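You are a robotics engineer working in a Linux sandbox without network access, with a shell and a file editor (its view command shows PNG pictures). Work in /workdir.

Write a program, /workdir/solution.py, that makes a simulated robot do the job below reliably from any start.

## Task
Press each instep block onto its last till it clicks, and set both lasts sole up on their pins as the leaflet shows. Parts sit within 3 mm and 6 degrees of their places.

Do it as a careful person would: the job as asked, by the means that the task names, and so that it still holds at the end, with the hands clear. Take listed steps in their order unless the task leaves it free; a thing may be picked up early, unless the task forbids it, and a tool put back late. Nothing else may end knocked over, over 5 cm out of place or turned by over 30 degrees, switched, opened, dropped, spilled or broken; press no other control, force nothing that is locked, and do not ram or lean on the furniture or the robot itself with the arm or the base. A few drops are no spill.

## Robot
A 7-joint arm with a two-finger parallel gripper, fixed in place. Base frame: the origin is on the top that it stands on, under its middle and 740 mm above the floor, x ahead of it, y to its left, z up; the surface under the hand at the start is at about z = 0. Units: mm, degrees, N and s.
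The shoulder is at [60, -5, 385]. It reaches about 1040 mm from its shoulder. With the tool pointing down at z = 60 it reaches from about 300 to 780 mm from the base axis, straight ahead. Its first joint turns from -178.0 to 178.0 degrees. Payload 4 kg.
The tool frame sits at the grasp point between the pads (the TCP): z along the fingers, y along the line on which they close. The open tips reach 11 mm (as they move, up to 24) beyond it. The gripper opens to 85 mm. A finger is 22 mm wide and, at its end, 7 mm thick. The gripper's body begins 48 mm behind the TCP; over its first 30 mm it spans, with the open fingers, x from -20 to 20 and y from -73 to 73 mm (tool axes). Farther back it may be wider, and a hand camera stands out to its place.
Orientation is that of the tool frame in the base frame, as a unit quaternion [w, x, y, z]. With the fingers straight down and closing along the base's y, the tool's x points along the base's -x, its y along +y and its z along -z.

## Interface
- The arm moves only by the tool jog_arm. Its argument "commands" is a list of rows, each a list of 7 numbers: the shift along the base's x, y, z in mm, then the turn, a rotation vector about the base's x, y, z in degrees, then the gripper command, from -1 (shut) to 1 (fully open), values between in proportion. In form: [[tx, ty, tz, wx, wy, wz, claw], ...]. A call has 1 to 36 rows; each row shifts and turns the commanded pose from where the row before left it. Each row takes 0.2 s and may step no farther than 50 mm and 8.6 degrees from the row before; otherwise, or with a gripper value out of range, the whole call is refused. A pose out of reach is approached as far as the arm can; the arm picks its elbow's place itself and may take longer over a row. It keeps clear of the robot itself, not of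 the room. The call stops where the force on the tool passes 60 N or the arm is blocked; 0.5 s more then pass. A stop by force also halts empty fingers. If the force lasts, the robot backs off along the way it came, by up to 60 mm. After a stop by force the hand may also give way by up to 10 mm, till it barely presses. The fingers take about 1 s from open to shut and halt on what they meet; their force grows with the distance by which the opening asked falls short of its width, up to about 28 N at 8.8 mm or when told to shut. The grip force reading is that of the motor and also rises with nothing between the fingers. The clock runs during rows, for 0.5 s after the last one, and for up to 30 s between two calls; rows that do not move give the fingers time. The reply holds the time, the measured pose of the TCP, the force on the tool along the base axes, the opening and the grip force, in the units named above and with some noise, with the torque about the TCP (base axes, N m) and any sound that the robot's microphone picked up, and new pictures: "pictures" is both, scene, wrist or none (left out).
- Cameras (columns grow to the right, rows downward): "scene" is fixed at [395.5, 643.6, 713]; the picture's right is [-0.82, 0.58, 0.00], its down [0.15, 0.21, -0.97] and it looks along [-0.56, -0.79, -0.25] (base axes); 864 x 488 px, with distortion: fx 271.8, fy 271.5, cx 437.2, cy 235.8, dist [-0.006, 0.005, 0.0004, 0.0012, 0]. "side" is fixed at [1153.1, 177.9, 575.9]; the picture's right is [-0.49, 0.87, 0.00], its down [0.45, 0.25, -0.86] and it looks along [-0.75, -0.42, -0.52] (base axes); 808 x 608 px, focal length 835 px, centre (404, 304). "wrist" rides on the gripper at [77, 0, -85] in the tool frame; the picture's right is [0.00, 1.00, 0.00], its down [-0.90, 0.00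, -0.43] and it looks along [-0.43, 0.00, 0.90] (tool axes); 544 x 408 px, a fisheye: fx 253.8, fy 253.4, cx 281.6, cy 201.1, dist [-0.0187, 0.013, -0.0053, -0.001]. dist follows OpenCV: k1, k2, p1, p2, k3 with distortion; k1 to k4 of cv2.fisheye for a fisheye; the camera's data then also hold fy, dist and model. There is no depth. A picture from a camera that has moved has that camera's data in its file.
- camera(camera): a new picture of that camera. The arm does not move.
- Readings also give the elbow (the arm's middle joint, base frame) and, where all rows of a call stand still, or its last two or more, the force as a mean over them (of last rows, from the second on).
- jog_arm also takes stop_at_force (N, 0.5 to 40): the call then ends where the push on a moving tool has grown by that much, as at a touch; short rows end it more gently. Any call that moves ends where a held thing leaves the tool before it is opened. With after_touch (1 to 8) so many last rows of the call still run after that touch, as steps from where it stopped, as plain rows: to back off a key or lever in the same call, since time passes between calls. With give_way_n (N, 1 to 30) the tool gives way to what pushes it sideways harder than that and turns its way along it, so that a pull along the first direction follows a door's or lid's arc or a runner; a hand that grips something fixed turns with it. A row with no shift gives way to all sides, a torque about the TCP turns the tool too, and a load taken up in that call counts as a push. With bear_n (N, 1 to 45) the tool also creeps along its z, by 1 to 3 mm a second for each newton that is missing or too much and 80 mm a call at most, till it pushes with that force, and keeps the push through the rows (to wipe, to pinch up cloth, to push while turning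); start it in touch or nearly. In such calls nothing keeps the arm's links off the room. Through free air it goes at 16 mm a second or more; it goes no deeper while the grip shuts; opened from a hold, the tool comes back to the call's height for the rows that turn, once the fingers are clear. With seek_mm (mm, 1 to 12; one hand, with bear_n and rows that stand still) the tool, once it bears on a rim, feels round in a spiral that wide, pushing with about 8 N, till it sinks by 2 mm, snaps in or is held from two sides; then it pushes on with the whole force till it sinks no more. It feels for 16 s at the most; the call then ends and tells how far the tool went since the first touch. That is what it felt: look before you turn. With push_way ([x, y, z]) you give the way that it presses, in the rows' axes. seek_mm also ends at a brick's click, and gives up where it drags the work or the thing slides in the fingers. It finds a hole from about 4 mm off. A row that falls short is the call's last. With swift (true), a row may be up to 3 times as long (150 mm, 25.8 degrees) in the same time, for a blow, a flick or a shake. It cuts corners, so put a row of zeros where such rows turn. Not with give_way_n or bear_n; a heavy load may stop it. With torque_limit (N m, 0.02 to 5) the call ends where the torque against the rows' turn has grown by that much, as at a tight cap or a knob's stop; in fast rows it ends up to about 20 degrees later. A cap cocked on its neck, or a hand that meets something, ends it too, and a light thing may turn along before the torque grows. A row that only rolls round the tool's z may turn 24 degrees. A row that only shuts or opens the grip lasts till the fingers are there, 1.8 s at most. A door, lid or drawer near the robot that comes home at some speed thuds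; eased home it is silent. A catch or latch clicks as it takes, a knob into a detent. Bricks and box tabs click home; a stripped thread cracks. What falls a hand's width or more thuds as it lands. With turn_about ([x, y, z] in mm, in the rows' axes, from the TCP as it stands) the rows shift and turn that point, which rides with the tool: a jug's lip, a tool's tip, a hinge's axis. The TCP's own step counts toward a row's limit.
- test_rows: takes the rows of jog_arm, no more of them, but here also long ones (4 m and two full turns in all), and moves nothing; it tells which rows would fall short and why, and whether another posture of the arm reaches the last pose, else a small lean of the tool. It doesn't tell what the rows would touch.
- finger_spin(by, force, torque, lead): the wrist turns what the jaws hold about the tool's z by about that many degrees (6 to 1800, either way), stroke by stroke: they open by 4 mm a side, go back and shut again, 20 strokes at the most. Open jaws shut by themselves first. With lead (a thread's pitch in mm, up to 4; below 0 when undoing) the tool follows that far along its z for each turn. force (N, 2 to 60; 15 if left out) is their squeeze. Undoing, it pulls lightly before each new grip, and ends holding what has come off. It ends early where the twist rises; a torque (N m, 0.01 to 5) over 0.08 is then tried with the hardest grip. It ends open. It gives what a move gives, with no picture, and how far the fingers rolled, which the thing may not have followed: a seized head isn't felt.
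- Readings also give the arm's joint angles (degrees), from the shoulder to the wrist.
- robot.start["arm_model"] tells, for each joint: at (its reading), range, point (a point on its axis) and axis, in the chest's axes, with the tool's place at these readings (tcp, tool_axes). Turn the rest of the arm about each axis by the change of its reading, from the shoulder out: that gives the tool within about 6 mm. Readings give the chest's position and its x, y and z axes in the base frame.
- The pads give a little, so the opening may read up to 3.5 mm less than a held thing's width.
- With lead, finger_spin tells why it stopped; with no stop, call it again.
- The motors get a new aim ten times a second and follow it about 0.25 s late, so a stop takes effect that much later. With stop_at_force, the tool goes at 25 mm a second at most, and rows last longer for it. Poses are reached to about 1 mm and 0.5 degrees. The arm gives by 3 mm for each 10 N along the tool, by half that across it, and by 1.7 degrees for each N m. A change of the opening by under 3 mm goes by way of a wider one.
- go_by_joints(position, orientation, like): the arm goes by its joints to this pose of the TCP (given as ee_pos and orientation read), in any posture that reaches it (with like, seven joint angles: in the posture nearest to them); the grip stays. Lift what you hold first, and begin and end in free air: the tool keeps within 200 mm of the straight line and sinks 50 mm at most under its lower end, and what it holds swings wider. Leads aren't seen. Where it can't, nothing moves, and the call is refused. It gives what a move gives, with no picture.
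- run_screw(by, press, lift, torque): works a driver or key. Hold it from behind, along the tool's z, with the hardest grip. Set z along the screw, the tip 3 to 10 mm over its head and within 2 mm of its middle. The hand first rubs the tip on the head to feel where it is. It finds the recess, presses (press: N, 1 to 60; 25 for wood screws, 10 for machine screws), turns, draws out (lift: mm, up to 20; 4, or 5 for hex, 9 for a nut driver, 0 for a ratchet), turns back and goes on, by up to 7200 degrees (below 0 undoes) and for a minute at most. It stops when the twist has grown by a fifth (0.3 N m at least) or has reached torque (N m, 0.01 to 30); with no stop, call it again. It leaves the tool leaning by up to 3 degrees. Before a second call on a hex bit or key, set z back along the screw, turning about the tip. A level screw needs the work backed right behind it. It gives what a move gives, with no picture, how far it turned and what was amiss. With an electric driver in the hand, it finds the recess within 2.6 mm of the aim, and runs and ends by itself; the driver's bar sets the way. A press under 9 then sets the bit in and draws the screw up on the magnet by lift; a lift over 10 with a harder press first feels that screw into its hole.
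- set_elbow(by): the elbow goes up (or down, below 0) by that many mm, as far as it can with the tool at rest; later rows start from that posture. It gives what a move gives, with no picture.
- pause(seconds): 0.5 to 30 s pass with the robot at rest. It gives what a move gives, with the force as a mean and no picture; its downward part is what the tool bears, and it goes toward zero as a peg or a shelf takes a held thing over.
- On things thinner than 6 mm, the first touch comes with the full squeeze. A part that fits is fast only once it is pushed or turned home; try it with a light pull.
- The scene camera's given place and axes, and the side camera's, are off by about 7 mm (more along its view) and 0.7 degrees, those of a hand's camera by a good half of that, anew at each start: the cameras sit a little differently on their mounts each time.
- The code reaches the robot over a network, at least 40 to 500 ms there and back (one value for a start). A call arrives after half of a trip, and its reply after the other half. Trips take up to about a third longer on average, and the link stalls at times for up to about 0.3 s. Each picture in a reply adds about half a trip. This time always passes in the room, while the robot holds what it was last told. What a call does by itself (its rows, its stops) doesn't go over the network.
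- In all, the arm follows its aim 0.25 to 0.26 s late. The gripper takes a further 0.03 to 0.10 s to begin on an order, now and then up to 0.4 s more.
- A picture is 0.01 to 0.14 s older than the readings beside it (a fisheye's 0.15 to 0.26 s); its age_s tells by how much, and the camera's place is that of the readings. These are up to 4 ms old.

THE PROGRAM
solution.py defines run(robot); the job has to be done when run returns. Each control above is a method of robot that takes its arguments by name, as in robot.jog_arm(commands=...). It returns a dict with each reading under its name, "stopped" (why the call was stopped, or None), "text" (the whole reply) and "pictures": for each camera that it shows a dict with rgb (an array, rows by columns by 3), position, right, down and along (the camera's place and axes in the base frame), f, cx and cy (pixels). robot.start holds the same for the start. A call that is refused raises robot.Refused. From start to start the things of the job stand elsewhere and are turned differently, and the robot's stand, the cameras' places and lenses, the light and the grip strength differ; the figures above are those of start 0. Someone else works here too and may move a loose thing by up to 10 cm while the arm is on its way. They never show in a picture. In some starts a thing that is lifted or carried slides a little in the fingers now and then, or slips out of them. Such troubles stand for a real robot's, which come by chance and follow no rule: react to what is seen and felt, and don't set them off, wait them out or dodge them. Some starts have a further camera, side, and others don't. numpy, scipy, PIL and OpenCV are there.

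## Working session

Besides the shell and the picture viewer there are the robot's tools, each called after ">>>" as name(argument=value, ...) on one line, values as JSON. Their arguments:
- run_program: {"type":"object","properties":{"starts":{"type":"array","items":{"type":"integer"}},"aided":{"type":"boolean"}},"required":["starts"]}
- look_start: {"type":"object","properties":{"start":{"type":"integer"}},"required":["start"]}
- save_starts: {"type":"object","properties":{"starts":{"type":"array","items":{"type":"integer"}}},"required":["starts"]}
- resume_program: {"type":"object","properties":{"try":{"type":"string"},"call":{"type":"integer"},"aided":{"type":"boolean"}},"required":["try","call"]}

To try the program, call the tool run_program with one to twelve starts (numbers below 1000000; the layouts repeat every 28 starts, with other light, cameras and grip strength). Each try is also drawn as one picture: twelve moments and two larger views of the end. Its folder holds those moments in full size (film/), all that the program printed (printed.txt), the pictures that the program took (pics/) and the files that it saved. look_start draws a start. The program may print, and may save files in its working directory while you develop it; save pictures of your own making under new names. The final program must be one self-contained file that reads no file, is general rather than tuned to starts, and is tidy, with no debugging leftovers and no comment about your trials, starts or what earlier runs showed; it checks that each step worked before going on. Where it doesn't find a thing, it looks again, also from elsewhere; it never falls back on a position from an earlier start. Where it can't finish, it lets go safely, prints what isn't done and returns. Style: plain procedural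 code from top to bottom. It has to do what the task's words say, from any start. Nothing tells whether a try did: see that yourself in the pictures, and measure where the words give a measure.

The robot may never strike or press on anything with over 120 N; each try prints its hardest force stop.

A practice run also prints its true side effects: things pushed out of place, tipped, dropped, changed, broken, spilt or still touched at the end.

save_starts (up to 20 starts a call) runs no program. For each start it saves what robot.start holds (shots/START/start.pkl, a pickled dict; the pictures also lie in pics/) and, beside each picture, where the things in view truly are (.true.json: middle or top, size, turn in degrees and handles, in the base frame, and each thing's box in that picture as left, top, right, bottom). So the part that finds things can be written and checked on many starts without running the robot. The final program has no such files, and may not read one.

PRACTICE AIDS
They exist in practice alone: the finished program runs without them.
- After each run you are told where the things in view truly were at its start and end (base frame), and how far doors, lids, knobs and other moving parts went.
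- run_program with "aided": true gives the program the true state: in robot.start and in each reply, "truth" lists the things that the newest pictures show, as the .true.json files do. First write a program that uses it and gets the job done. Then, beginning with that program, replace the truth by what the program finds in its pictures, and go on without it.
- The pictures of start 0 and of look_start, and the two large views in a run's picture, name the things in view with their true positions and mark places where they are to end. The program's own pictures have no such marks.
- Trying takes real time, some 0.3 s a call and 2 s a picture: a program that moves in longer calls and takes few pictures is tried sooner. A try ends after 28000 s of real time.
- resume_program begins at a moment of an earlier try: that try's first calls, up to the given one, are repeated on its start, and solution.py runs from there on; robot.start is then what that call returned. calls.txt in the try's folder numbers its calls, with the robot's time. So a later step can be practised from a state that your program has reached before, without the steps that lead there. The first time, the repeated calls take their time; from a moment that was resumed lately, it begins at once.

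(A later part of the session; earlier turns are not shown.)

View /workdir/v/a.png

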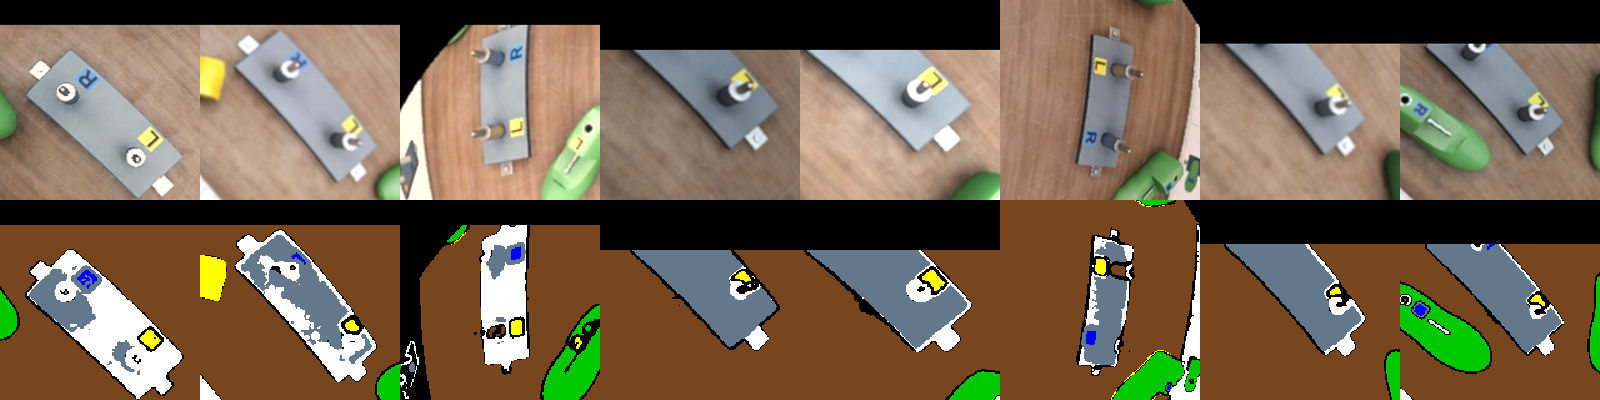

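```bash
cd /workdir; ls; ls src dev runs; cat src/a_head.py src/b_shapes.py
```

```text
dev
pics
runs
shots
solution.py
src
start0
v
dev:
c004.npy
c_vision_blend.py
cal1.py
cal2.py
cam.py
col.py
e1.py
e10.py
e11.py
e12.py
e2.py
e3.py
e4.py
e5.py
e6.py
e7.py
e8.py
e9.py
env.py
fitlast.py
fitleaf.py
fitstand.py
hole.py
kin0.py
lastfit.pkl
lib0.py
out.sh
pinv.py
shapefn.py
sheet.py
shp.py
stable.py
t.py
t1.py
t2.py

runs:
002_start1
004_start0
005_start0
006_start0
007_start0
008_start0
009_start0
010_start0
011_start0
012_start0
013_start0
014_start0
015_start0
016_start0

src:
a_head.py
b_shapes.py
c_vision.py
"""Press each instep block onto its last and set both lasts sole up on their pins.

Units are mm, degrees and N. A pose is a 4 x 4 matrix in the base frame.
"""
from itertools import combinations, product
from types import SimpleNamespace

import cv2
import numpy as np
from scipy.spatial.transform import Rotation

X, Y, Z = 0, 1, 2


class Trouble(Exception):
    """A step did not work; the text says why."""


# ---------------------------------------------------------------- poses

def shift(x=0.0, y=0.0, z=0.0):
    pose = np.eye(4)
    pose[:3, 3] = x, y, z
    return pose


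def turn(axis, degrees):
    """Pose turned about one axis, or a stack of them for an array of angles."""
    angle = np.radians(np.asarray(degrees, float))
    pose = np.tile(np.eye(4), angle.shape + (1, 1))
    j, k = (axis + 1) % 3, (axis + 2) % 3
    pose[..., j, j] = pose[..., k, k] = np.cos(angle)
    pose[..., k, j] = np.sin(angle)
    pose[..., j, k] = -np.sin(angle)
    return pose


def nudge(step):
    """Pose from a shift and a rotation vector."""
    pose = shift(*step[:3])
    pose[:3, :3] = cv2.Rodrigues(np.radians(np.asarray(step[3:6], float)))[0]
    return pose


def step_between(a, b):
    """Shift and rotation vector, along the base axes, that lead from pose a to pose b."""
    spin = Rotation.from_matrix(b[:3, :3] @ a[:3, :3].T).as_rotvec(degrees=True)
    return np.r_[b[:3, 3] - a[:3, 3], spin]


def inverse(pose):
    return np.linalg.inv(pose)


def place(pose, points):
    return np.asarray(points, float) @ pose[:3, :3].T + pose[:3, 3]


def norm(vectors):
    return np.linalg.norm(vectors, axis=-1)


def bearing(vector):
    return np.degrees(np.arctan2(vector[1], vector[0]))


def wrap(degrees):
    return (degrees + 180) % 360 - 180


# ---------------------------------------------------------------- the things

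# Hue, its half range, least and most saturation, least brightness.
COLOURS = {"green": (113, 28, 0.17, 1, 14), "yellow": (53, 15, 0.4, 1, 45), "blue": (216, 18, 0.4, 1, 22),
           "slate": (212, 35, 0.08, 0.4, 25), "white": (0, 181, -1, 0.12, 130), "wood": (24, 12, 0.19, 0.56, 40)}
PAINT = {name: number for number, name in enumerate(["metal", *COLOURS], 1)}
WOOD_TINT = np.array([1.21, 1, 0.84])

# The left last, x to its toe and z up from its sole. Rows: x, bottom, top, middle y, half width, flat top's share.
LAST = np.array([
    [-89.7, 3.2, 62.2, -0.7, 8.9, 0.42], [-86, 1.9, 66.9, -0.6, 16.0, 0.44], [-80, 0.3, 68.7, -0.4, 21.7, 0.47],
    [-70, 0, 68.7, -0.3, 25.6, 0.50], [-56, 0, 68.7, -0.1, 27.4, 0.51], [-38, 0, 68.7, 0.3, 27.8, 0.50],
    [-23, 0, 68.7, 0.9, 28.1, 0.42], [-15, 0, 66.7, 1.3, 28.5, 0.36], [-4, 0, 60.7, 1.5, 29.5, 0.29],
    [9, 0, 54.8, 1.2, 31.6, 0.24], [22, 0.2, 48.4, 0.6, 33.6, 0.22], [34.5, 0.2, 42.1, -0.2, 34.0, 0.21],
    [49, 0.6, 34.8, -1.0, 32.9, 0.21], [60, 1.7, 31.5, -1.6, 30.3, 0.21], [70, 3.0, 28.1, -2.0, 26.6, 0.21],
    [79, 5.1, 24.5, -2.5, 21.3, 0.22], [87, 7.3, 19.9, -3.2, 12.9, 0.23], [90.2, 8.1, 15.9, -3.5, 5.0, 0.23]])
# Cross-section: share of the height, share of the width there, and what the flat top adds to it.
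PROFILE = np.array([[0, 0.07, 0.2, 0.36, 0.53, 0.7, 0.86, 1],
                    [0.92, 1, 1, 0.96, 0.85, 0.66, 0.39, 0],
                    [-0.07, -0.07, 0, 0, 0.11, 0.3, 0.61, 1]])
NOTCH = 6, 11                   # rows of LAST between which the block sits
SEAT = 36.8                     # height of the block's seat
HOLE = -56.1, -0.55, 68.7       # mouth of the left last's hole
# Directions, in a part's own axes, that can point down while it rests; upright comes first.
LAST_RESTS = [(0, 0, -1), (0, 0.97, 0.23), (0, -0.97, 0.23), (0.39, 0, 0.92)]
BLOCK_RESTS = [(0, 0, -1), (-1, 0, 0), (0.14, 0.88, 0.45), (0.14, -0.88, 0.45), (0.44, 0, 0.9)]

# The stand has x the way the toes are to point and y towards its left pin.
PIN = 5.0, 60.0                 # the left pin
COLLAR_TOP, PIN_TOP = 55.5, 82.0


def make_shape(pieces):
    """A shape from convex pieces: (colour, vertices, 0), or for a label 1 or -1 as it faces up or down."""
    points = np.concatenate([vertices for _, vertices, _ in pieces]).astype(float)
    ends = np.cumsum([len(vertices) for _, vertices, _ in pieces])
    return SimpleNamespace(points=points, middle=(points.min(axis=0) + points.max(axis=0)) / 2,
                           pieces=[(colour, np.arange(end - len(vertices), end))
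                                   for (colour, vertices, _), end in zip(pieces, ends)],
                           middles=np.array([vertices.mean(axis=0) for _, vertices, _ in pieces]),
                           facing=np.array([facing for _, _, facing in pieces]))


def loft(colour, rings):
    return [(colour, np.r_[a, b], 0) for a, b in zip(rings, rings[1:])]


def label(colour, x, y, z, length, width, facing):
    corners = [[x + i * length / 2, y + j * width / 2, z] for i in (-1, 1) for j in (-1, 1)]
    return [(colour, np.array(corners), facing)]


def circle(x, y, z, radius):
    return place(shift(x, y, z), turn(Z, np.arange(0, 360, 30))[:, :3, 0] * radius)


def last_ring(row, hand, low=-np.inf, high=np.inf):
    """Cross-section of a last at one row of its table, cut off below low and above high."""
    x, bottom, top, middle, width, flat = row
    z = np.clip(bottom + PROFILE[0] * (top - bottom), low, high)
    half = width * np.interp((z - bottom) / (top - bottom), PROFILE[0], PROFILE[1] + flat * PROFILE[2])
    return np.c_[np.full(2 * len(z), x), hand * np.r_[middle + half, middle - half], np.r_[z, z]]


def make_pair(name, hand, colour):
    """A last and its block, which share one frame when joined; hand is 1 for left and -1 for right."""
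    heel, notch, toe = LAST[:NOTCH[0] + 1], LAST[NOTCH[0]:NOTCH[1] + 1], LAST[NOTCH[1]:]
    body = loft("green", [last_ring(row, hand) for row in heel])
    body += loft("green", [last_ring(row, hand, high=SEAT) for row in notch])
    body += loft("green", [last_ring(row, hand) for row in toe])
    body += label(colour, -33.6, -0.45 * hand, 69.2, 16.5, 16.5, 1) + label(colour, 25, -0.5 * hand, 0, 18.5, 36.6, -1)
    wedge = loft(colour, [last_ring(row, hand, low=SEAT) for row in notch])
    last = SimpleNamespace(name=f"{name} last", colour="green", shape=make_shape(body), rests=LAST_RESTS, pose=None)
    block = SimpleNamespace(name=f"{colour} block", colour=colour, shape=make_shape(wedge), rests=BLOCK_RESTS, pose=None)
    return SimpleNamespace(hand=hand, colour=colour, last=last, block=block, bare=last.shape,
                           whole=make_shape(body + wedge), joined=False, mounted=False)


def make_stand():
    pieces = loft("slate", [np.array([[x, y, z] for x in (-44.3, 44.3) for z in (0, 12)])
                            for y in np.linspace(-109.5, 109.5, 10)])
    for colour, y in (("yellow", PIN[1]), ("blue", -PIN[1])):
        pieces += label(colour, -28, y, 12.2, 24.8, 26.4, 1)
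        pieces += loft("metal", [circle(PIN[0], y, z, 12) for z in (20, COLLAR_TOP)])
        pieces += loft("metal", [circle(PIN[0], y, z, 5) for z in (COLLAR_TOP, PIN_TOP)])
    return make_shape(pieces)


def make_leaflet():
    """The leaflet's board, which leans back along x."""
    edges = np.linspace(-212, 212, 5)
    return make_shape([piece for pair in zip(edges, edges[1:]) for piece in loft(
        "white", [np.array([[-95 + 150 * t, y, 265 * t] for y in pair]) for t in np.linspace(0, 1, 5)])])


def resting(shape, down):
    """Pose of a shape that lies on the bench with the given side down and its middle over the origin."""
    pose = np.eye(4)
    pose[:3, :3] = Rotation.align_vectors([[0, 0, -1]], [down])[0].as_matrix()
    x, y, _ = place(pose, shape.middle)
    return shift(-x, -y, -place(pose, shape.points)[:, Z].min()) @ pose


def middle_of(part):
    return place(part.pose, part.shape.middle)


STAND, LEAFLET = make_stand(), make_leaflet()
```

```bash
cd /workdir; cat src/c_vision.py; cat dev/env.py; cat dev/t1.py
```

```text
# ---------------------------------------------------------------- pictures

# Leeway of a fit: shifts along and turns about x, y and z.
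LYING_FLAT = np.array([30, 30, 0.05, 0.02, 0.02, 30])
LYING_ANYHOW = np.array([30, 30, 3, 12, 12, 30])
IN_HAND = np.array([6, 1, 6, 2, 8, 3])


def colour_masks(rgb):
    hue, saturation, value = cv2.split(cv2.cvtColor(cv2.GaussianBlur(rgb, (0, 0), 0.7), cv2.COLOR_RGB2HSV))
    return value, {name: (abs(wrap(hue - mid)) < width) & (saturation > low) & (saturation <= high) & (value > dark)
                   for name, (mid, width, low, high, dark) in COLOURS.items()}


def white_balance(picture):
    """Channel gains that give the wooden bench its usual tint."""
    rgb = np.asarray(picture["rgb"], np.float32)
    gains = np.ones(3, np.float32)
    for _ in range(3):
        wood = rgb[colour_masks(rgb * gains)[1]["wood"]] + 1
        if len(wood) > 3000:
            gains = np.float32(WOOD_TINT / np.median(wood / wood[:, 1:2], axis=0))
    return gains


def make_view(picture, gains):
    """A hand-camera picture with its pose, and a mask and a contrast map for each colour of the job."""
    u, _, vt = np.linalg.svd(np.array([picture["right"], picture["down"], picture["along"]], float).T)
    pose = shift(*picture["position"])
    pose[:3, :3] = u @ vt
    rgb = np.asarray(picture["rgb"], np.float32) * gains
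    r, g, b = cv2.split(rgb)
    maps = {"green": np.minimum(g - r, g - b), "yellow": np.minimum(r, g) - b, "blue": b - r,
            "slate": b - r, "white": rgb.min(axis=2)}
    value, masks = colour_masks(rgb)
    return SimpleNamespace(rgb=rgb, pose=pose, maps=maps, masks=masks, value=value,
                           focal=np.array([picture["f"], picture["fy"]]),
                           centre=np.array([picture["cx"], picture["cy"]]), dist=picture["dist"])


def lens_gain(view, angle):
    return 1 + angle ** 2 * np.polyval(view.dist[::-1], angle ** 2)


def project(view, mount, points):
    """Pixels of base-frame points; mount is the camera's offset from its nominal place."""
    camera = view.pose @ mount
    local = (points - camera[:3, 3]) @ camera[:3, :3]
    radius = np.hypot(local[..., 0], local[..., 1]) + 1e-9
    angle = np.minimum(np.arctan2(radius, local[..., 2]), 1.6)
    return view.centre + view.focal * local[..., :2] * (angle * lens_gain(view, angle) / radius)[..., None]


def at_height(view, mount, pixels, height):
    """Where the rays through pixels meet a level plane; rays that miss it end far away."""
    flat = (np.asarray(pixels, float) - view.centre) / view.focal
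    angle = radius = norm(flat)[..., None] + 1e-9
    for _ in range(5):
        angle = radius / lens_gain(view, angle)
    camera = view.pose @ mount
    rays = np.concatenate([flat / radius * np.sin(angle), np.cos(angle)], axis=-1) @ camera[:3, :3].T
    return camera[:3, 3] + rays * (height - camera[Z, 3]) / np.minimum(rays[..., Z:], -0.01)


def sample(image, pixels):
    pixels = pixels.astype(np.float32)
    return cv2.remap(np.asarray(image, np.float32), pixels[..., 0], pixels[..., 1], cv2.INTER_LINEAR)


def draw_shape(view, mount, shape, pose):
    """Paint a shape's convex pieces from far to near, each with its colour's number, and list their hulls."""
    pixels = project(view, mount, place(pose, shape.points))
    sight = place(inverse(pose), (view.pose @ mount)[:3, 3]) - shape.middles
    distance = norm(sight)
    is_label = shape.facing != 0
    canvas, hulls = np.zeros(view.value.shape, np.uint8), {}
    for k in np.argsort(1e4 * is_label - distance):
        if is_label[k] and sight[k, Z] * shape.facing[k] < 0.2 * distance[k]:
            continue
        colour, index = shape.pieces[k]
        hull = index[cv2.convexHull(pixels[index].astype(np.float32), returnPoints=False)[:, 0]]
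        cv2.fillConvexPoly(canvas, np.round(pixels[hull] * 16).astype(np.int32), PAINT[colour], shift=4)
        hulls.setdefault(colour, []).append(hull)
    return canvas, hulls, pixels


def outline(view, mount, shape, pose):
    """For each colour, points of the shape on that colour's visible outline, their pixels and their normals."""
    canvas, hulls, pixels = draw_shape(view, mount, shape, pose)
    for colour in sorted(hulls.keys() & view.maps.keys()):
        first = np.concatenate(hulls[colour])
        second = np.concatenate([np.roll(hull, -1) for hull in hulls[colour]])
        side = pixels[second] - pixels[first]
        count = np.clip(np.round(norm(side) / 4), 1, 30).astype(int) * (norm(side) > 0.7)
        if not count.any():
            continue
        edge = np.repeat(np.arange(len(first)), count)
        share = np.concatenate([(np.arange(n) + 0.5) / n for n in count if n])[:, None]
        points = shape.points[first[edge]] * (1 - share) + shape.points[second[edge]] * share
        at = project(view, mount, place(pose, points))
        normal = side[edge][:, ::-1] * [1, -1] / norm(side[edge])[:, None]
        inside, outside = sample(canvas == PAINT[colour], np.array([at - 2 * normal, at + 1.6 * normal]))
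        keep = (inside > 0.5) & (outside < 0.3) & (at > 4).all(axis=1) & (at < np.flip(canvas.shape) - 5).all(axis=1)
        if keep.any():
            yield colour, points[keep], at[keep], normal[keep]


def find_edges(view, colour, at, normal, reach):
    """Offset along each normal to the nearest place where the colour ends, and whether there is one."""
    steps = np.arange(-reach - 3, reach + 3.1, 0.5)
    line = at[:, None] + normal[:, None] * steps[:, None]
    level, inside, bright = (sample(image, line) for image in (view.maps[colour], view.masks[colour], view.value))
    drop = (level[:, 4:-8] + level[:, 5:-7] - level[:, 7:-5] - level[:, 8:-4]) / 2
    ends = (inside[:, :-12] + inside[:, 2:-10] > 0.9) & (inside[:, 12:] < 0.5) & (drop > 4)
    ends &= bright[:, 12:] > np.maximum(0.3 * bright[:, :-12], 25)     # not a finger or a printed letter
    ends[:, 1:-1] &= (drop[:, 1:-1] >= drop[:, :-2]) & (drop[:, 1:-1] > drop[:, 2:])
    ends[:, [0, -1]] = False
    merit = np.where(ends, drop / (1 + 3 * (steps[6:-6] / reach) ** 2), 0)
    best = np.clip(merit.argmax(axis=1), 1, merit.shape[1] - 2)
    rows = np.arange(len(at))
    before, peak, after = (drop[rows, best + k] for k in (-1, 0, 1))
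    return steps[6:-6][best] + 0.25 * (after - before) / np.maximum(2 * peak - before - after, 1e-3), ends[rows, best]


def solve(errors, step, leeway, scale):
    """One round of robust least squares from step; leeway says how far from zero each unknown may be."""
    base = errors(step)
    slopes = np.array([(errors(step + 0.01 * unit) - base) / 0.01 for unit in np.eye(len(step))])
    change = np.zeros(len(step))
    for spread in scale * np.array([6, 3, 2, 1, 1, 1]):
        weighted = slopes / (1 + ((base + change @ slopes) / spread) ** 2)
        change = -np.linalg.solve(weighted @ slopes.T + np.diag(leeway ** -2.0), weighted @ base + step / leeway ** 2)
    return step + change


def fit(views, mount, shape, pose, leeway, reaches=(9, 5, 3, 2), axes=np.eye(4)):
    """Move a shape till its outline lies on the pictures' edges; gives the pose and the share that does."""
    pivot = axes.copy()
    pivot[:3, 3] = place(pose, shape.middle)
    local = inverse(pivot) @ pose

    def errors(step):
        moved = pivot @ nudge(step) @ local
        return np.concatenate([((project(view, mount, place(moved, points)) - edge) * normal).sum(axis=1)
                               for view, points, edge, normal in matches])

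    step = np.zeros(6)
    for reach in reaches:
        matches, total = [], 0
        for view in views:
            for colour, points, at, normal in outline(view, mount, shape, pivot @ nudge(step) @ local):
                offset, found = find_edges(view, colour, at, normal, reach)
                matches.append((view, points[found], (at + normal * offset[:, None])[found], normal[found]))
                total += len(at)
        if sum(len(match[1]) for match in matches) < 10:
            return pose, 0.0
        step = solve(errors, step, leeway, reach / 5)
    return pivot @ nudge(step) @ local, (abs(errors(step)) < 0.9).sum() / total


def centroid(mask):
    moments = cv2.moments(mask, binaryImage=True)
    return np.array([moments["m10"], moments["m01"]]) / max(moments["m00"], 1), moments["m00"]


def detect(view, mount, shape, rests, mask):
    """All (support, pose) at which the shape may lie on the bench, one for each fitting blob of the mask."""
    mask = cv2.morphologyEx(mask.astype(np.uint8), cv2.MORPH_OPEN, np.ones((3, 3)))
    count, blobs = cv2.connectedComponents(cv2.morphologyEx(mask, cv2.MORPH_CLOSE, np.ones((5, 5))))
    found = []
    for number in range(1, count):
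        blob = (blobs == number).astype(np.uint8)
        centre, area = centroid(blob)
        if area < 90 or norm(at_height(view, mount, centre, 20) - view.pose[:3, 3]) > 900:
            continue
        guesses = [guess for down in rests for guess in guess_poses(view, mount, shape, down, blob)]
        fits = [fit([view], mount, shape, pose, LYING_FLAT if pose[Z, Z] > 0.99 else LYING_ANYHOW)
                for overlap, pose in sorted(guesses, key=lambda guess: -guess[0])[:4] if overlap > 0.45]
        if fits:
            found.append(max(((support, pose) for pose, support in fits), key=lambda item: item[0]))
    return sorted(found, key=lambda item: -item[0])


def guess_poses(view, mount, shape, down, blob):
    """Centre the shape on a blob at every turn; gives (overlap, pose) for the turns that beat their neighbours."""
    centre, area = centroid(blob)
    rest = resting(shape, down)
    height = place(rest, shape.points.mean(axis=0))[Z] * 0.8
    spot = at_height(view, mount, centre, height)
    guesses = []
    for yaw in range(0, 360, 15):
        pose = shift(*spot[:2]) @ turn(Z, yaw) @ rest
        canvas = draw_shape(view, mount, shape, pose)[0]
        drawn, size = centroid(canvas)
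        if not 0.3 < area / max(size, 1) < 2.5:
            return []
        moved = cv2.warpAffine(canvas, np.c_[np.eye(2), centre - drawn], blob.shape[::-1], flags=cv2.INTER_NEAREST)
        common = np.count_nonzero(moved * blob)
        guesses.append((common / (area + size - common), shift(*(spot - at_height(view, mount, drawn, height))) @ pose))
    return [guess for k, guess in enumerate(guesses) if guess[0] >= max(guesses[k - 1][0], guesses[k - 23][0])]


def wood_grain(view, mount, points):
    """The bench's grain at a grid of points, and where a patch of it can be used."""
    pixels = project(view, mount, points)
    shade = sample(np.log(view.rgb.sum(axis=2) + 10), pixels)
    usable = sample(cv2.blur(view.masks["wood"].astype(np.float32), (5, 5)), pixels) > 0.7
    usable &= norm(points - view.pose[:3, 3]) < 1.9 * view.pose[Z, 3]
    return (cv2.GaussianBlur(shade, (0, 0), 1) - cv2.GaussianBlur(shade, (0, 0), 5),
            cv2.erode(usable.astype(np.uint8), np.ones((41, 41)), borderValue=0))


def match_patch(first, second, row, column, reach, half=14):
    """How far a patch of one grain picture lies off in another, and how sharply each way; or None."""
    wide = half + reach
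    if min(row, column) < wide or max(row, column) + wide >= len(first):
        return None
    scores = cv2.matchTemplate(second[row - wide:row + wide + 1, column - wide:column + wide + 1],
                               first[row - half:row + half + 1, column - half:column + half + 1], cv2.TM_CCOEFF_NORMED)
    _, best, _, (u, v) = cv2.minMaxLoc(scores)
    if best < 0.6 or min(u, v) == 0 or max(u, v) == 2 * reach:
        return None
    near = scores[v - 1:v + 2, u - 1:u + 2]
    twist = (near[0, 2] + near[2, 0] - near[0, 0] - near[2, 2]) / 4
    curve = np.array([[2 * best - near[1, 0] - near[1, 2], twist], [twist, 2 * best - near[0, 1] - near[2, 1]]])
    if np.linalg.eigvalsh(curve)[0] < 0.003:
        return None
    fraction = np.linalg.solve(curve, [near[1, 2] - near[1, 0], near[2, 1] - near[0, 1]]) / 2
    return np.array([u, v]) - reach + fraction, np.linalg.cholesky(10 * curve)


def calibrate(views, centre):
    """The camera's offset from its nominal place at which the wood's grain coincides in all views."""
    span = np.arange(-220.0, 220)
    points = np.dstack([*np.meshgrid(span + centre[X], span + centre[Y]), np.zeros((len(span), len(span)))])

    def errors(step):
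        return np.concatenate([np.einsum("ni,nij->nj", (at_height(a, nudge(step), here, 0)
                                                        - at_height(b, nudge(step), there, 0))[:, :2], sharp).ravel()
                               for a, b, here, there, sharp in matches])

    step = np.zeros(6)
    for reach in (18, 5, 3):
        mount, matches = nudge(step), []
        grains = [(view, *wood_grain(view, mount, points)) for view in views]
        for (a, first, usable_a), (b, second, usable_b) in combinations(grains, 2):
            patches = [(points[row, column], match_patch(first, second, row, column, reach))
                       for row, column in 20 * np.argwhere((usable_a & usable_b)[::20, ::20])]
            patches = [(point, point + [*match[0], 0], match[1]) for point, match in patches if match]
            if patches:
                here, there, sharp = map(np.array, zip(*patches))
                matches.append((a, b, project(a, mount, here), project(b, mount, there), sharp))
        if sum(len(match[2]) for match in matches) < 60:
            return None
        step = solve(errors, step, np.array([10, 10, 10, 1, 1, 1.0]), 0.3)
    return nudge(step)


import pickle,json,glob,time,sys
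for f in sorted(glob.glob('/workdir/src/[a-z]_*.py')): exec(compile(open(f).read(),f,'exec'))
np.set_printoptions(precision=2,suppress=True,linewidth=170)
def overlay(view,mount,items,size=400,reach=3,zoom=True):
    O=[o for shape,pose in items for o in outline(view,mount,shape,pose)]; A=np.concatenate([o[2] for o in O]) if O and zoom else np.array([[12,204.],[532,204]])
    c=(A.min(0)+A.max(0))/2; h=(A.max(0)-A.min(0)).max()/2+12; k=size/2/h
    M=np.array([[k,0,size/2-k*c[0]],[0,k,size/2-k*c[1]]]); im=cv2.warpAffine(view.rgb,M,(size,size),flags=cv2.INTER_CUBIC).clip(0,255).astype(np.uint8)
    for col,bl,at,n in O:
        off,ok=find_edges(view,col,at,n,reach)
        for a,nn,o,g in zip(at,n,off,ok):
            p=np.round((a*k+M[:,2])*8).astype(int); cv2.circle(im,tuple(p),8,(255,255,255) if g else (255,0,255),-1,cv2.LINE_AA,3)
            if g: cv2.line(im,tuple(p),tuple(np.round(((a+nn*o)*k+M[:,2])*8).astype(int)),(255,0,0),1,cv2.LINE_AA,3)
    return im
def sheet(ims,cols=4,out='/workdir/v/a.png'):
    ims=list(ims)+[ims[0]*0]*(-len(ims)%cols)
    cv2.imwrite(out,np.vstack([np.hstack(ims[i:i+cols]) for i in range(0,len(ims),cols)])[...,::-1])
def start(k): return pickle.load(open(f'/workdir/shots/{k%28}/start.pkl','rb'))
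def truth(k): return {t['name']:t for f in glob.glob(f'/workdir/shots/{k%28}/pics/*.true.json') for t in json.load(open(f))['things']}
I4=np.eye(4)
exec(open('/workdir/dev/env.py').read())
P=[make_pair('left',1,'yellow'),make_pair('right',-1,'blue')]
for k in range(28):
    s=start(k)['pictures']['wrist']; v=make_view(s,white_balance(s)); T=truth(k); t0=time.time(); out=f'{k:2d}'
    F=detect(v,I4,STAND,LAST_RESTS[:1],v.masks['slate']|v.masks['yellow']|v.masks['blue'])
    out+=' stand '+' '.join('%.2f(%.0f %.0f %.0f)'%(a,*p[:2,3],bearing(p[:,0])) for a,p in F[:2])
    if F and F[0][0]>.4:
        Si=inverse(F[0][1])
        for n,t in T.items():
            if 'leaf' in n or 'tin' in n: out+=' %s %.0f %.0f %.0f'%(n[-3:],*place(Si,t['centre'])[:2],wrap(t['yaw']+90-bearing(F[0][1][:,0])))
        out+=' rob %.0f %.0f'%tuple(place(Si,[60,0,0])[:2])
    for p in P:
        for part,n in ((p.last,p.last.name),(p.block,p.colour+' instep block')):
            F=detect(v,I4,part.shape,part.rests[:1],v.masks[part.colour]|v.masks[p.colour])
            out+=' |'+' '.join('%.2f:%.0f'%(a,norm(place(q,part.shape.middle)-T[n]['centre'])) for a,q in F[:2])
    print(out,'%.1fs'%(time.time()-t0))
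```

```bash
cd /workdir; cat dev/kin0.py dev/pinv.py dev/lib0.py
```

```text
SHO=np.array([60.,0,384.8]); L1,L2,L3=420.8,314.3,309.5
LO=np.array([-175,-126,-175,2,-175,-117,-175.]); HI=np.array([175,126,175,145,175,117,175.])
def Rax(a,i):
    a=np.radians(np.asarray(a,float)); c,s=np.cos(a),np.sin(a); M=np.zeros(a.shape+(3,3)); j,k=(i+1)%3,(i+2)%3
    M[...,i,i]=1; M[...,j,j]=c; M[...,k,k]=c; M[...,k,j]=s; M[...,j,k]=-s
    return M
R0=np.diag([-1.,-1,1])
def fk(q):
    q=np.asarray(q,float)
    A=Rax(q[...,0],2)@Rax(q[...,1],1); E=SHO+L1*A[...,2]
    B=A@Rax(-q[...,2],2)@Rax(q[...,3],1); W=E+L2*B[...,2]
    C=B@Rax(-q[...,4],2)@Rax(q[...,5],1)@Rax(-q[...,6],2)@R0
    return E,W,W+L3*C[...,2],C
def ik_all(p,R,sw=np.arange(-80,81,5.)):
    W=p-L3*R[:,2]; v=W-SHO; d=np.linalg.norm(v)
    if d>L1+L2-1 or d<150: return np.zeros((0,7)),np.zeros(0)
    v=v/d; a=(L1*L1-L2*L2+d*d)/(2*d); h=np.sqrt(L1*L1-a*a)
    u=np.array([0,0,1.])-v*v[2]; u/=np.linalg.norm(u); w=np.cross(v,u)
    s=np.radians(sw)[:,None]; E=a*v+h*(u*np.cos(s)+w*np.sin(s))
    q=np.zeros((len(sw),7)); q[:,0]=np.degrees(np.arctan2(E[:,1],E[:,0])); q[:,1]=np.degrees(np.arccos(E[:,2]/L1))
    A=Rax(q[:,0],2)@Rax(q[:,1],1); f=np.einsum('nji,nj->ni',A,(v*d-E)/L2)
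    q[:,2]=-np.degrees(np.arctan2(f[:,1],f[:,0])); q[:,3]=np.degrees(np.arccos(np.clip(f[:,2],-1,1)))
    B=A@Rax(-q[:,2],2)@Rax(q[:,3],1); M=B.transpose(0,2,1)@R@R0.T
    q[:,4]=-np.degrees(np.arctan2(M[:,1,2],M[:,0,2])); q[:,5]=np.degrees(np.arccos(np.clip(M[:,2,2],-1,1)))
    q[:,6]=-np.degrees(np.arctan2(M[:,2,1],-M[:,2,0]))
    q2=q.copy(); q2[:,4]+=180; q2[:,5]*=-1; q2[:,6]+=180
    q=(np.r_[q,q2]+180)%360-180
    return q,np.r_[sw,sw]
def ik(p,R,near=None):
    q,sw=ik_all(np.array(p,float),R)
    if not len(q): return None
    m=np.minimum(q-LO,HI-q)
    c=(np.maximum(0,40-m)**2).sum(1)+.2*sw**2+1e6*(m.min(1)<2)
    if near is not None: c+=.02*((q-near)**2).sum(1)
    return q[c.argmin()]
def gj(robot,p,R,near=True):
    q=ik(p,R,np.array(ST['r']['joint angles']) if near else None)
    r=robot.go_by_joints(position=list(map(float,p)),orientation=list(map(float,Rq(R))),like=list(map(float,q)))
    ST['r']=r; print('gj',q,r['joint angles'],r['stopped'],np.array(r['ee_pos'])-p); return r
def weigh(robot,tag):
    r=robot.pause(seconds=1.); ST['r']=r; show(tag); print('    mean',r.get('mean force'))
def G(theta,camside):
    d=np.array([np.sin(np.radians(theta)),0,-np.cos(np.radians(theta))]); y=np.array([0,camside,0.])
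    return np.c_[np.cross(y,d),y,d]
def view(robot,tgt,az,el,dist,tag,up=260):
    best=None
    for side in (1,-1):
        R=rz(az)@G(90-el-25.5*side,side); p=aim(tgt,R,dist)
        q=ik(p,R)
        if q is None: continue
        m=np.minimum(q-LO,HI-q).min(); E,W,_,_=fk(q)
        if m<12 or p[2]<45 or min(W[1],E[1],p[1])<-400 or W[2]<100: continue
        if best is None or m>best[0]: best=(m,p,R)
    if best is None: print('noview',tag,az,el); return
    _,p,R=best
    p0,R0=pose(); move(robot,[p0[0],p0[1],max(p0[2],up)])
    try:
        q=ik(np.array([p[0],p[1],max(p[2],up)]),R)
        ST['r']=robot.go_by_joints(position=[float(p[0]),float(p[1]),float(max(p[2],up))],orientation=list(map(float,Rq(R))),like=list(map(float,q)))
    except Exception as e: print('refused',tag,az,el,str(e)[:150]); return
    move(robot,p,R,tail=2); return snap(robot,'wrist',tag)
def path(robot,poses,g=None,step=25,ang=7,tail=2,**k):
    if g is not None: ST['g']=g
    p0,R0=pose(); rows=[]
    for p,R in poses:
        d=np.array(p,float)-p0; w=np.degrees(Rot.from_matrix(R@R0.T).as_rotvec())
        n=int(max(1,np.ceil(np.linalg.norm(d)/step),np.ceil(np.linalg.norm(w)/ang)))
        rows+=[[*(d/n),*(w/n),ST['g']]]*n; p0,R0=np.array(p,float),R
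    rows+=[[0]*6+[ST['g']]]*tail
    for i in range(0,len(rows),36): r=jog(robot,rows[i:i+36],**k)
    return r
def lastpose(p,name='left last'):
    t=[t for t in p['truth'] if t['name']==name][0]
    return np.array(t['centre'][:2]+[0]), t['yaw']+90
exec(open('/workdir/dev/shp.py').read())
am=pickle.load(open('../shots/0/start.pkl','rb'))['arm_model']
def fkj(q):
    T=shift(0,0,384.7); J=[]
    for a,p,q0,qq in zip(am['axis'],am['point'],am['at'],q):
        a=np.array(a); J.append((T[:3,:3]@a,place(T,p))); T=T@shift(*p)@nudge([0,0,0,*(a*(qq-q0))])@shift(*-np.array(p))
    M=shift(*am['tcp']); M[:3,:3]=np.array(am['tool_axes']).T; T=T@M
    return T,np.array([np.r_[np.cross(a,T[:3,3]-p)*np.pi/180,a] for a,p in J]).T
S=pickle.load(open('../runs/012_start0/shots.pkl','rb'))
def P(s): T=shift(*s['ee'][0]); T[:3,:3]=s['ee'][1]; return T
for a,b in [(3,4),(6,7),(7,8),(8,9),(9,10),(10,11),(11,12),(14,15),(1,2)]:
    q=np.array(S[a]['q']); T0=fkj(q)[0]; d=step_between(P(S[a]),P(S[b]))
    for i in range(40): q=q+np.linalg.pinv(fkj(q)[1])@d/40
    print(a,b,q-S[b]['q'],'fk err',step_between(T0,P(S[a])))
T,_=fkj(np.zeros(7)); print(T)
import numpy as np, pickle, time
from scipy.spatial.transform import Rotation as Rot
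np.set_printoptions(precision=2,suppress=True,linewidth=160)
ST={'r':None,'g':1.0,'n':0}
SH=[]
def qR(q): return Rot.from_quat([q[1],q[2],q[3],q[0]]).as_matrix()
def Rq(R):
    x,y,z,w=Rot.from_matrix(R).as_quat(); return [w,x,y,z]
def pose(): return np.array(ST['r']['ee_pos'],float), qR(ST['r']['orientation'])
def rz(a): return Rot.from_euler('z',a,degrees=True).as_matrix()
def ry(a): return Rot.from_euler('y',a,degrees=True).as_matrix()
def rx(a): return Rot.from_euler('x',a,degrees=True).as_matrix()
DOWN=np.diag([-1.,1,-1])
def jog(robot,rows,**k):
    r=robot.jog_arm(commands=[list(map(float,x)) for x in rows],**k); ST['r']=r
    if extra(r): print('   >>',extra(r))
    return r
def move(robot,p,R=None,g=None,step=40,ang=8,tail=0,**k):
    if g is not None: ST['g']=g
    p0,R0=pose()
    if R is None: R=R0
    d=np.array(p,float)-p0; w=np.degrees(Rot.from_matrix(R@R0.T).as_rotvec())
    n=int(max(1,np.ceil(np.linalg.norm(d)/step),np.ceil(np.linalg.norm(w)/ang)))
    rows=[[*(d/n),*(w/n),ST['g']]]*n+[[0]*6+[ST['g']]]*tail
    for i in range(0,len(rows),36):
        r=jog(robot,rows[i:i+36],**k)
        if r['stopped']: break
    return r
def grip(robot,g,n=6):
    ST['g']=g
    return jog(robot,[[0]*6+[g]]*n)
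def snap(robot,cam='wrist',tag=''):
    r=robot.camera(camera=cam)
    p=dict(r['pictures'][cam]); p['cam']=cam; p['tag']=tag
    p['ee']=pose(); p['truth']=r.get('truth'); p['gap']=ST['r']['finger_gap']; p['q']=ST['r']['joint angles']
    SH.append(p); return p
def dump(name='shots.pkl'): pickle.dump(SH,open(name,'wb'))
def show(tag=''):
    r=ST['r']; print(tag,'t',r['time_s'],'p',r['ee_pos'],'F',r['ft_force'],'T',r['wrist_torque'],'gap',r['finger_gap'],r['grasp_force'],'q',np.round(r['joint angles']).astype(int))
CAMP=np.array([77.,0,-85]); CAMA=np.array([-.43,0,.903])
def aim(target,R,dist):
    return np.array(target,float)-R@(CAMP+CAMA*dist)

def extra(r): return [l for l in r['text'].split('\n') if l.split(':')[0] not in ('time_s','ee_pos','orientation','ft_force','wrist_torque','finger_gap','grasp_force','joint angles','elbow','chest position','chest axes',"joints allow a turn about the tool's z of",'mean force')]
def fine(robot,p,R):
    move(robot,p,R,tail=2)
    p0,R0=pose()
    if np.linalg.norm(p0-p)>.8: move(robot,p,R,tail=2)
def tr(p,*names): print('   TRUTH',[(t['name'][:6],t['centre'],t['yaw'],t['tilt'],t['foot_top_z']) for t in p['truth'] if t['name'].split()[0] in names])
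```

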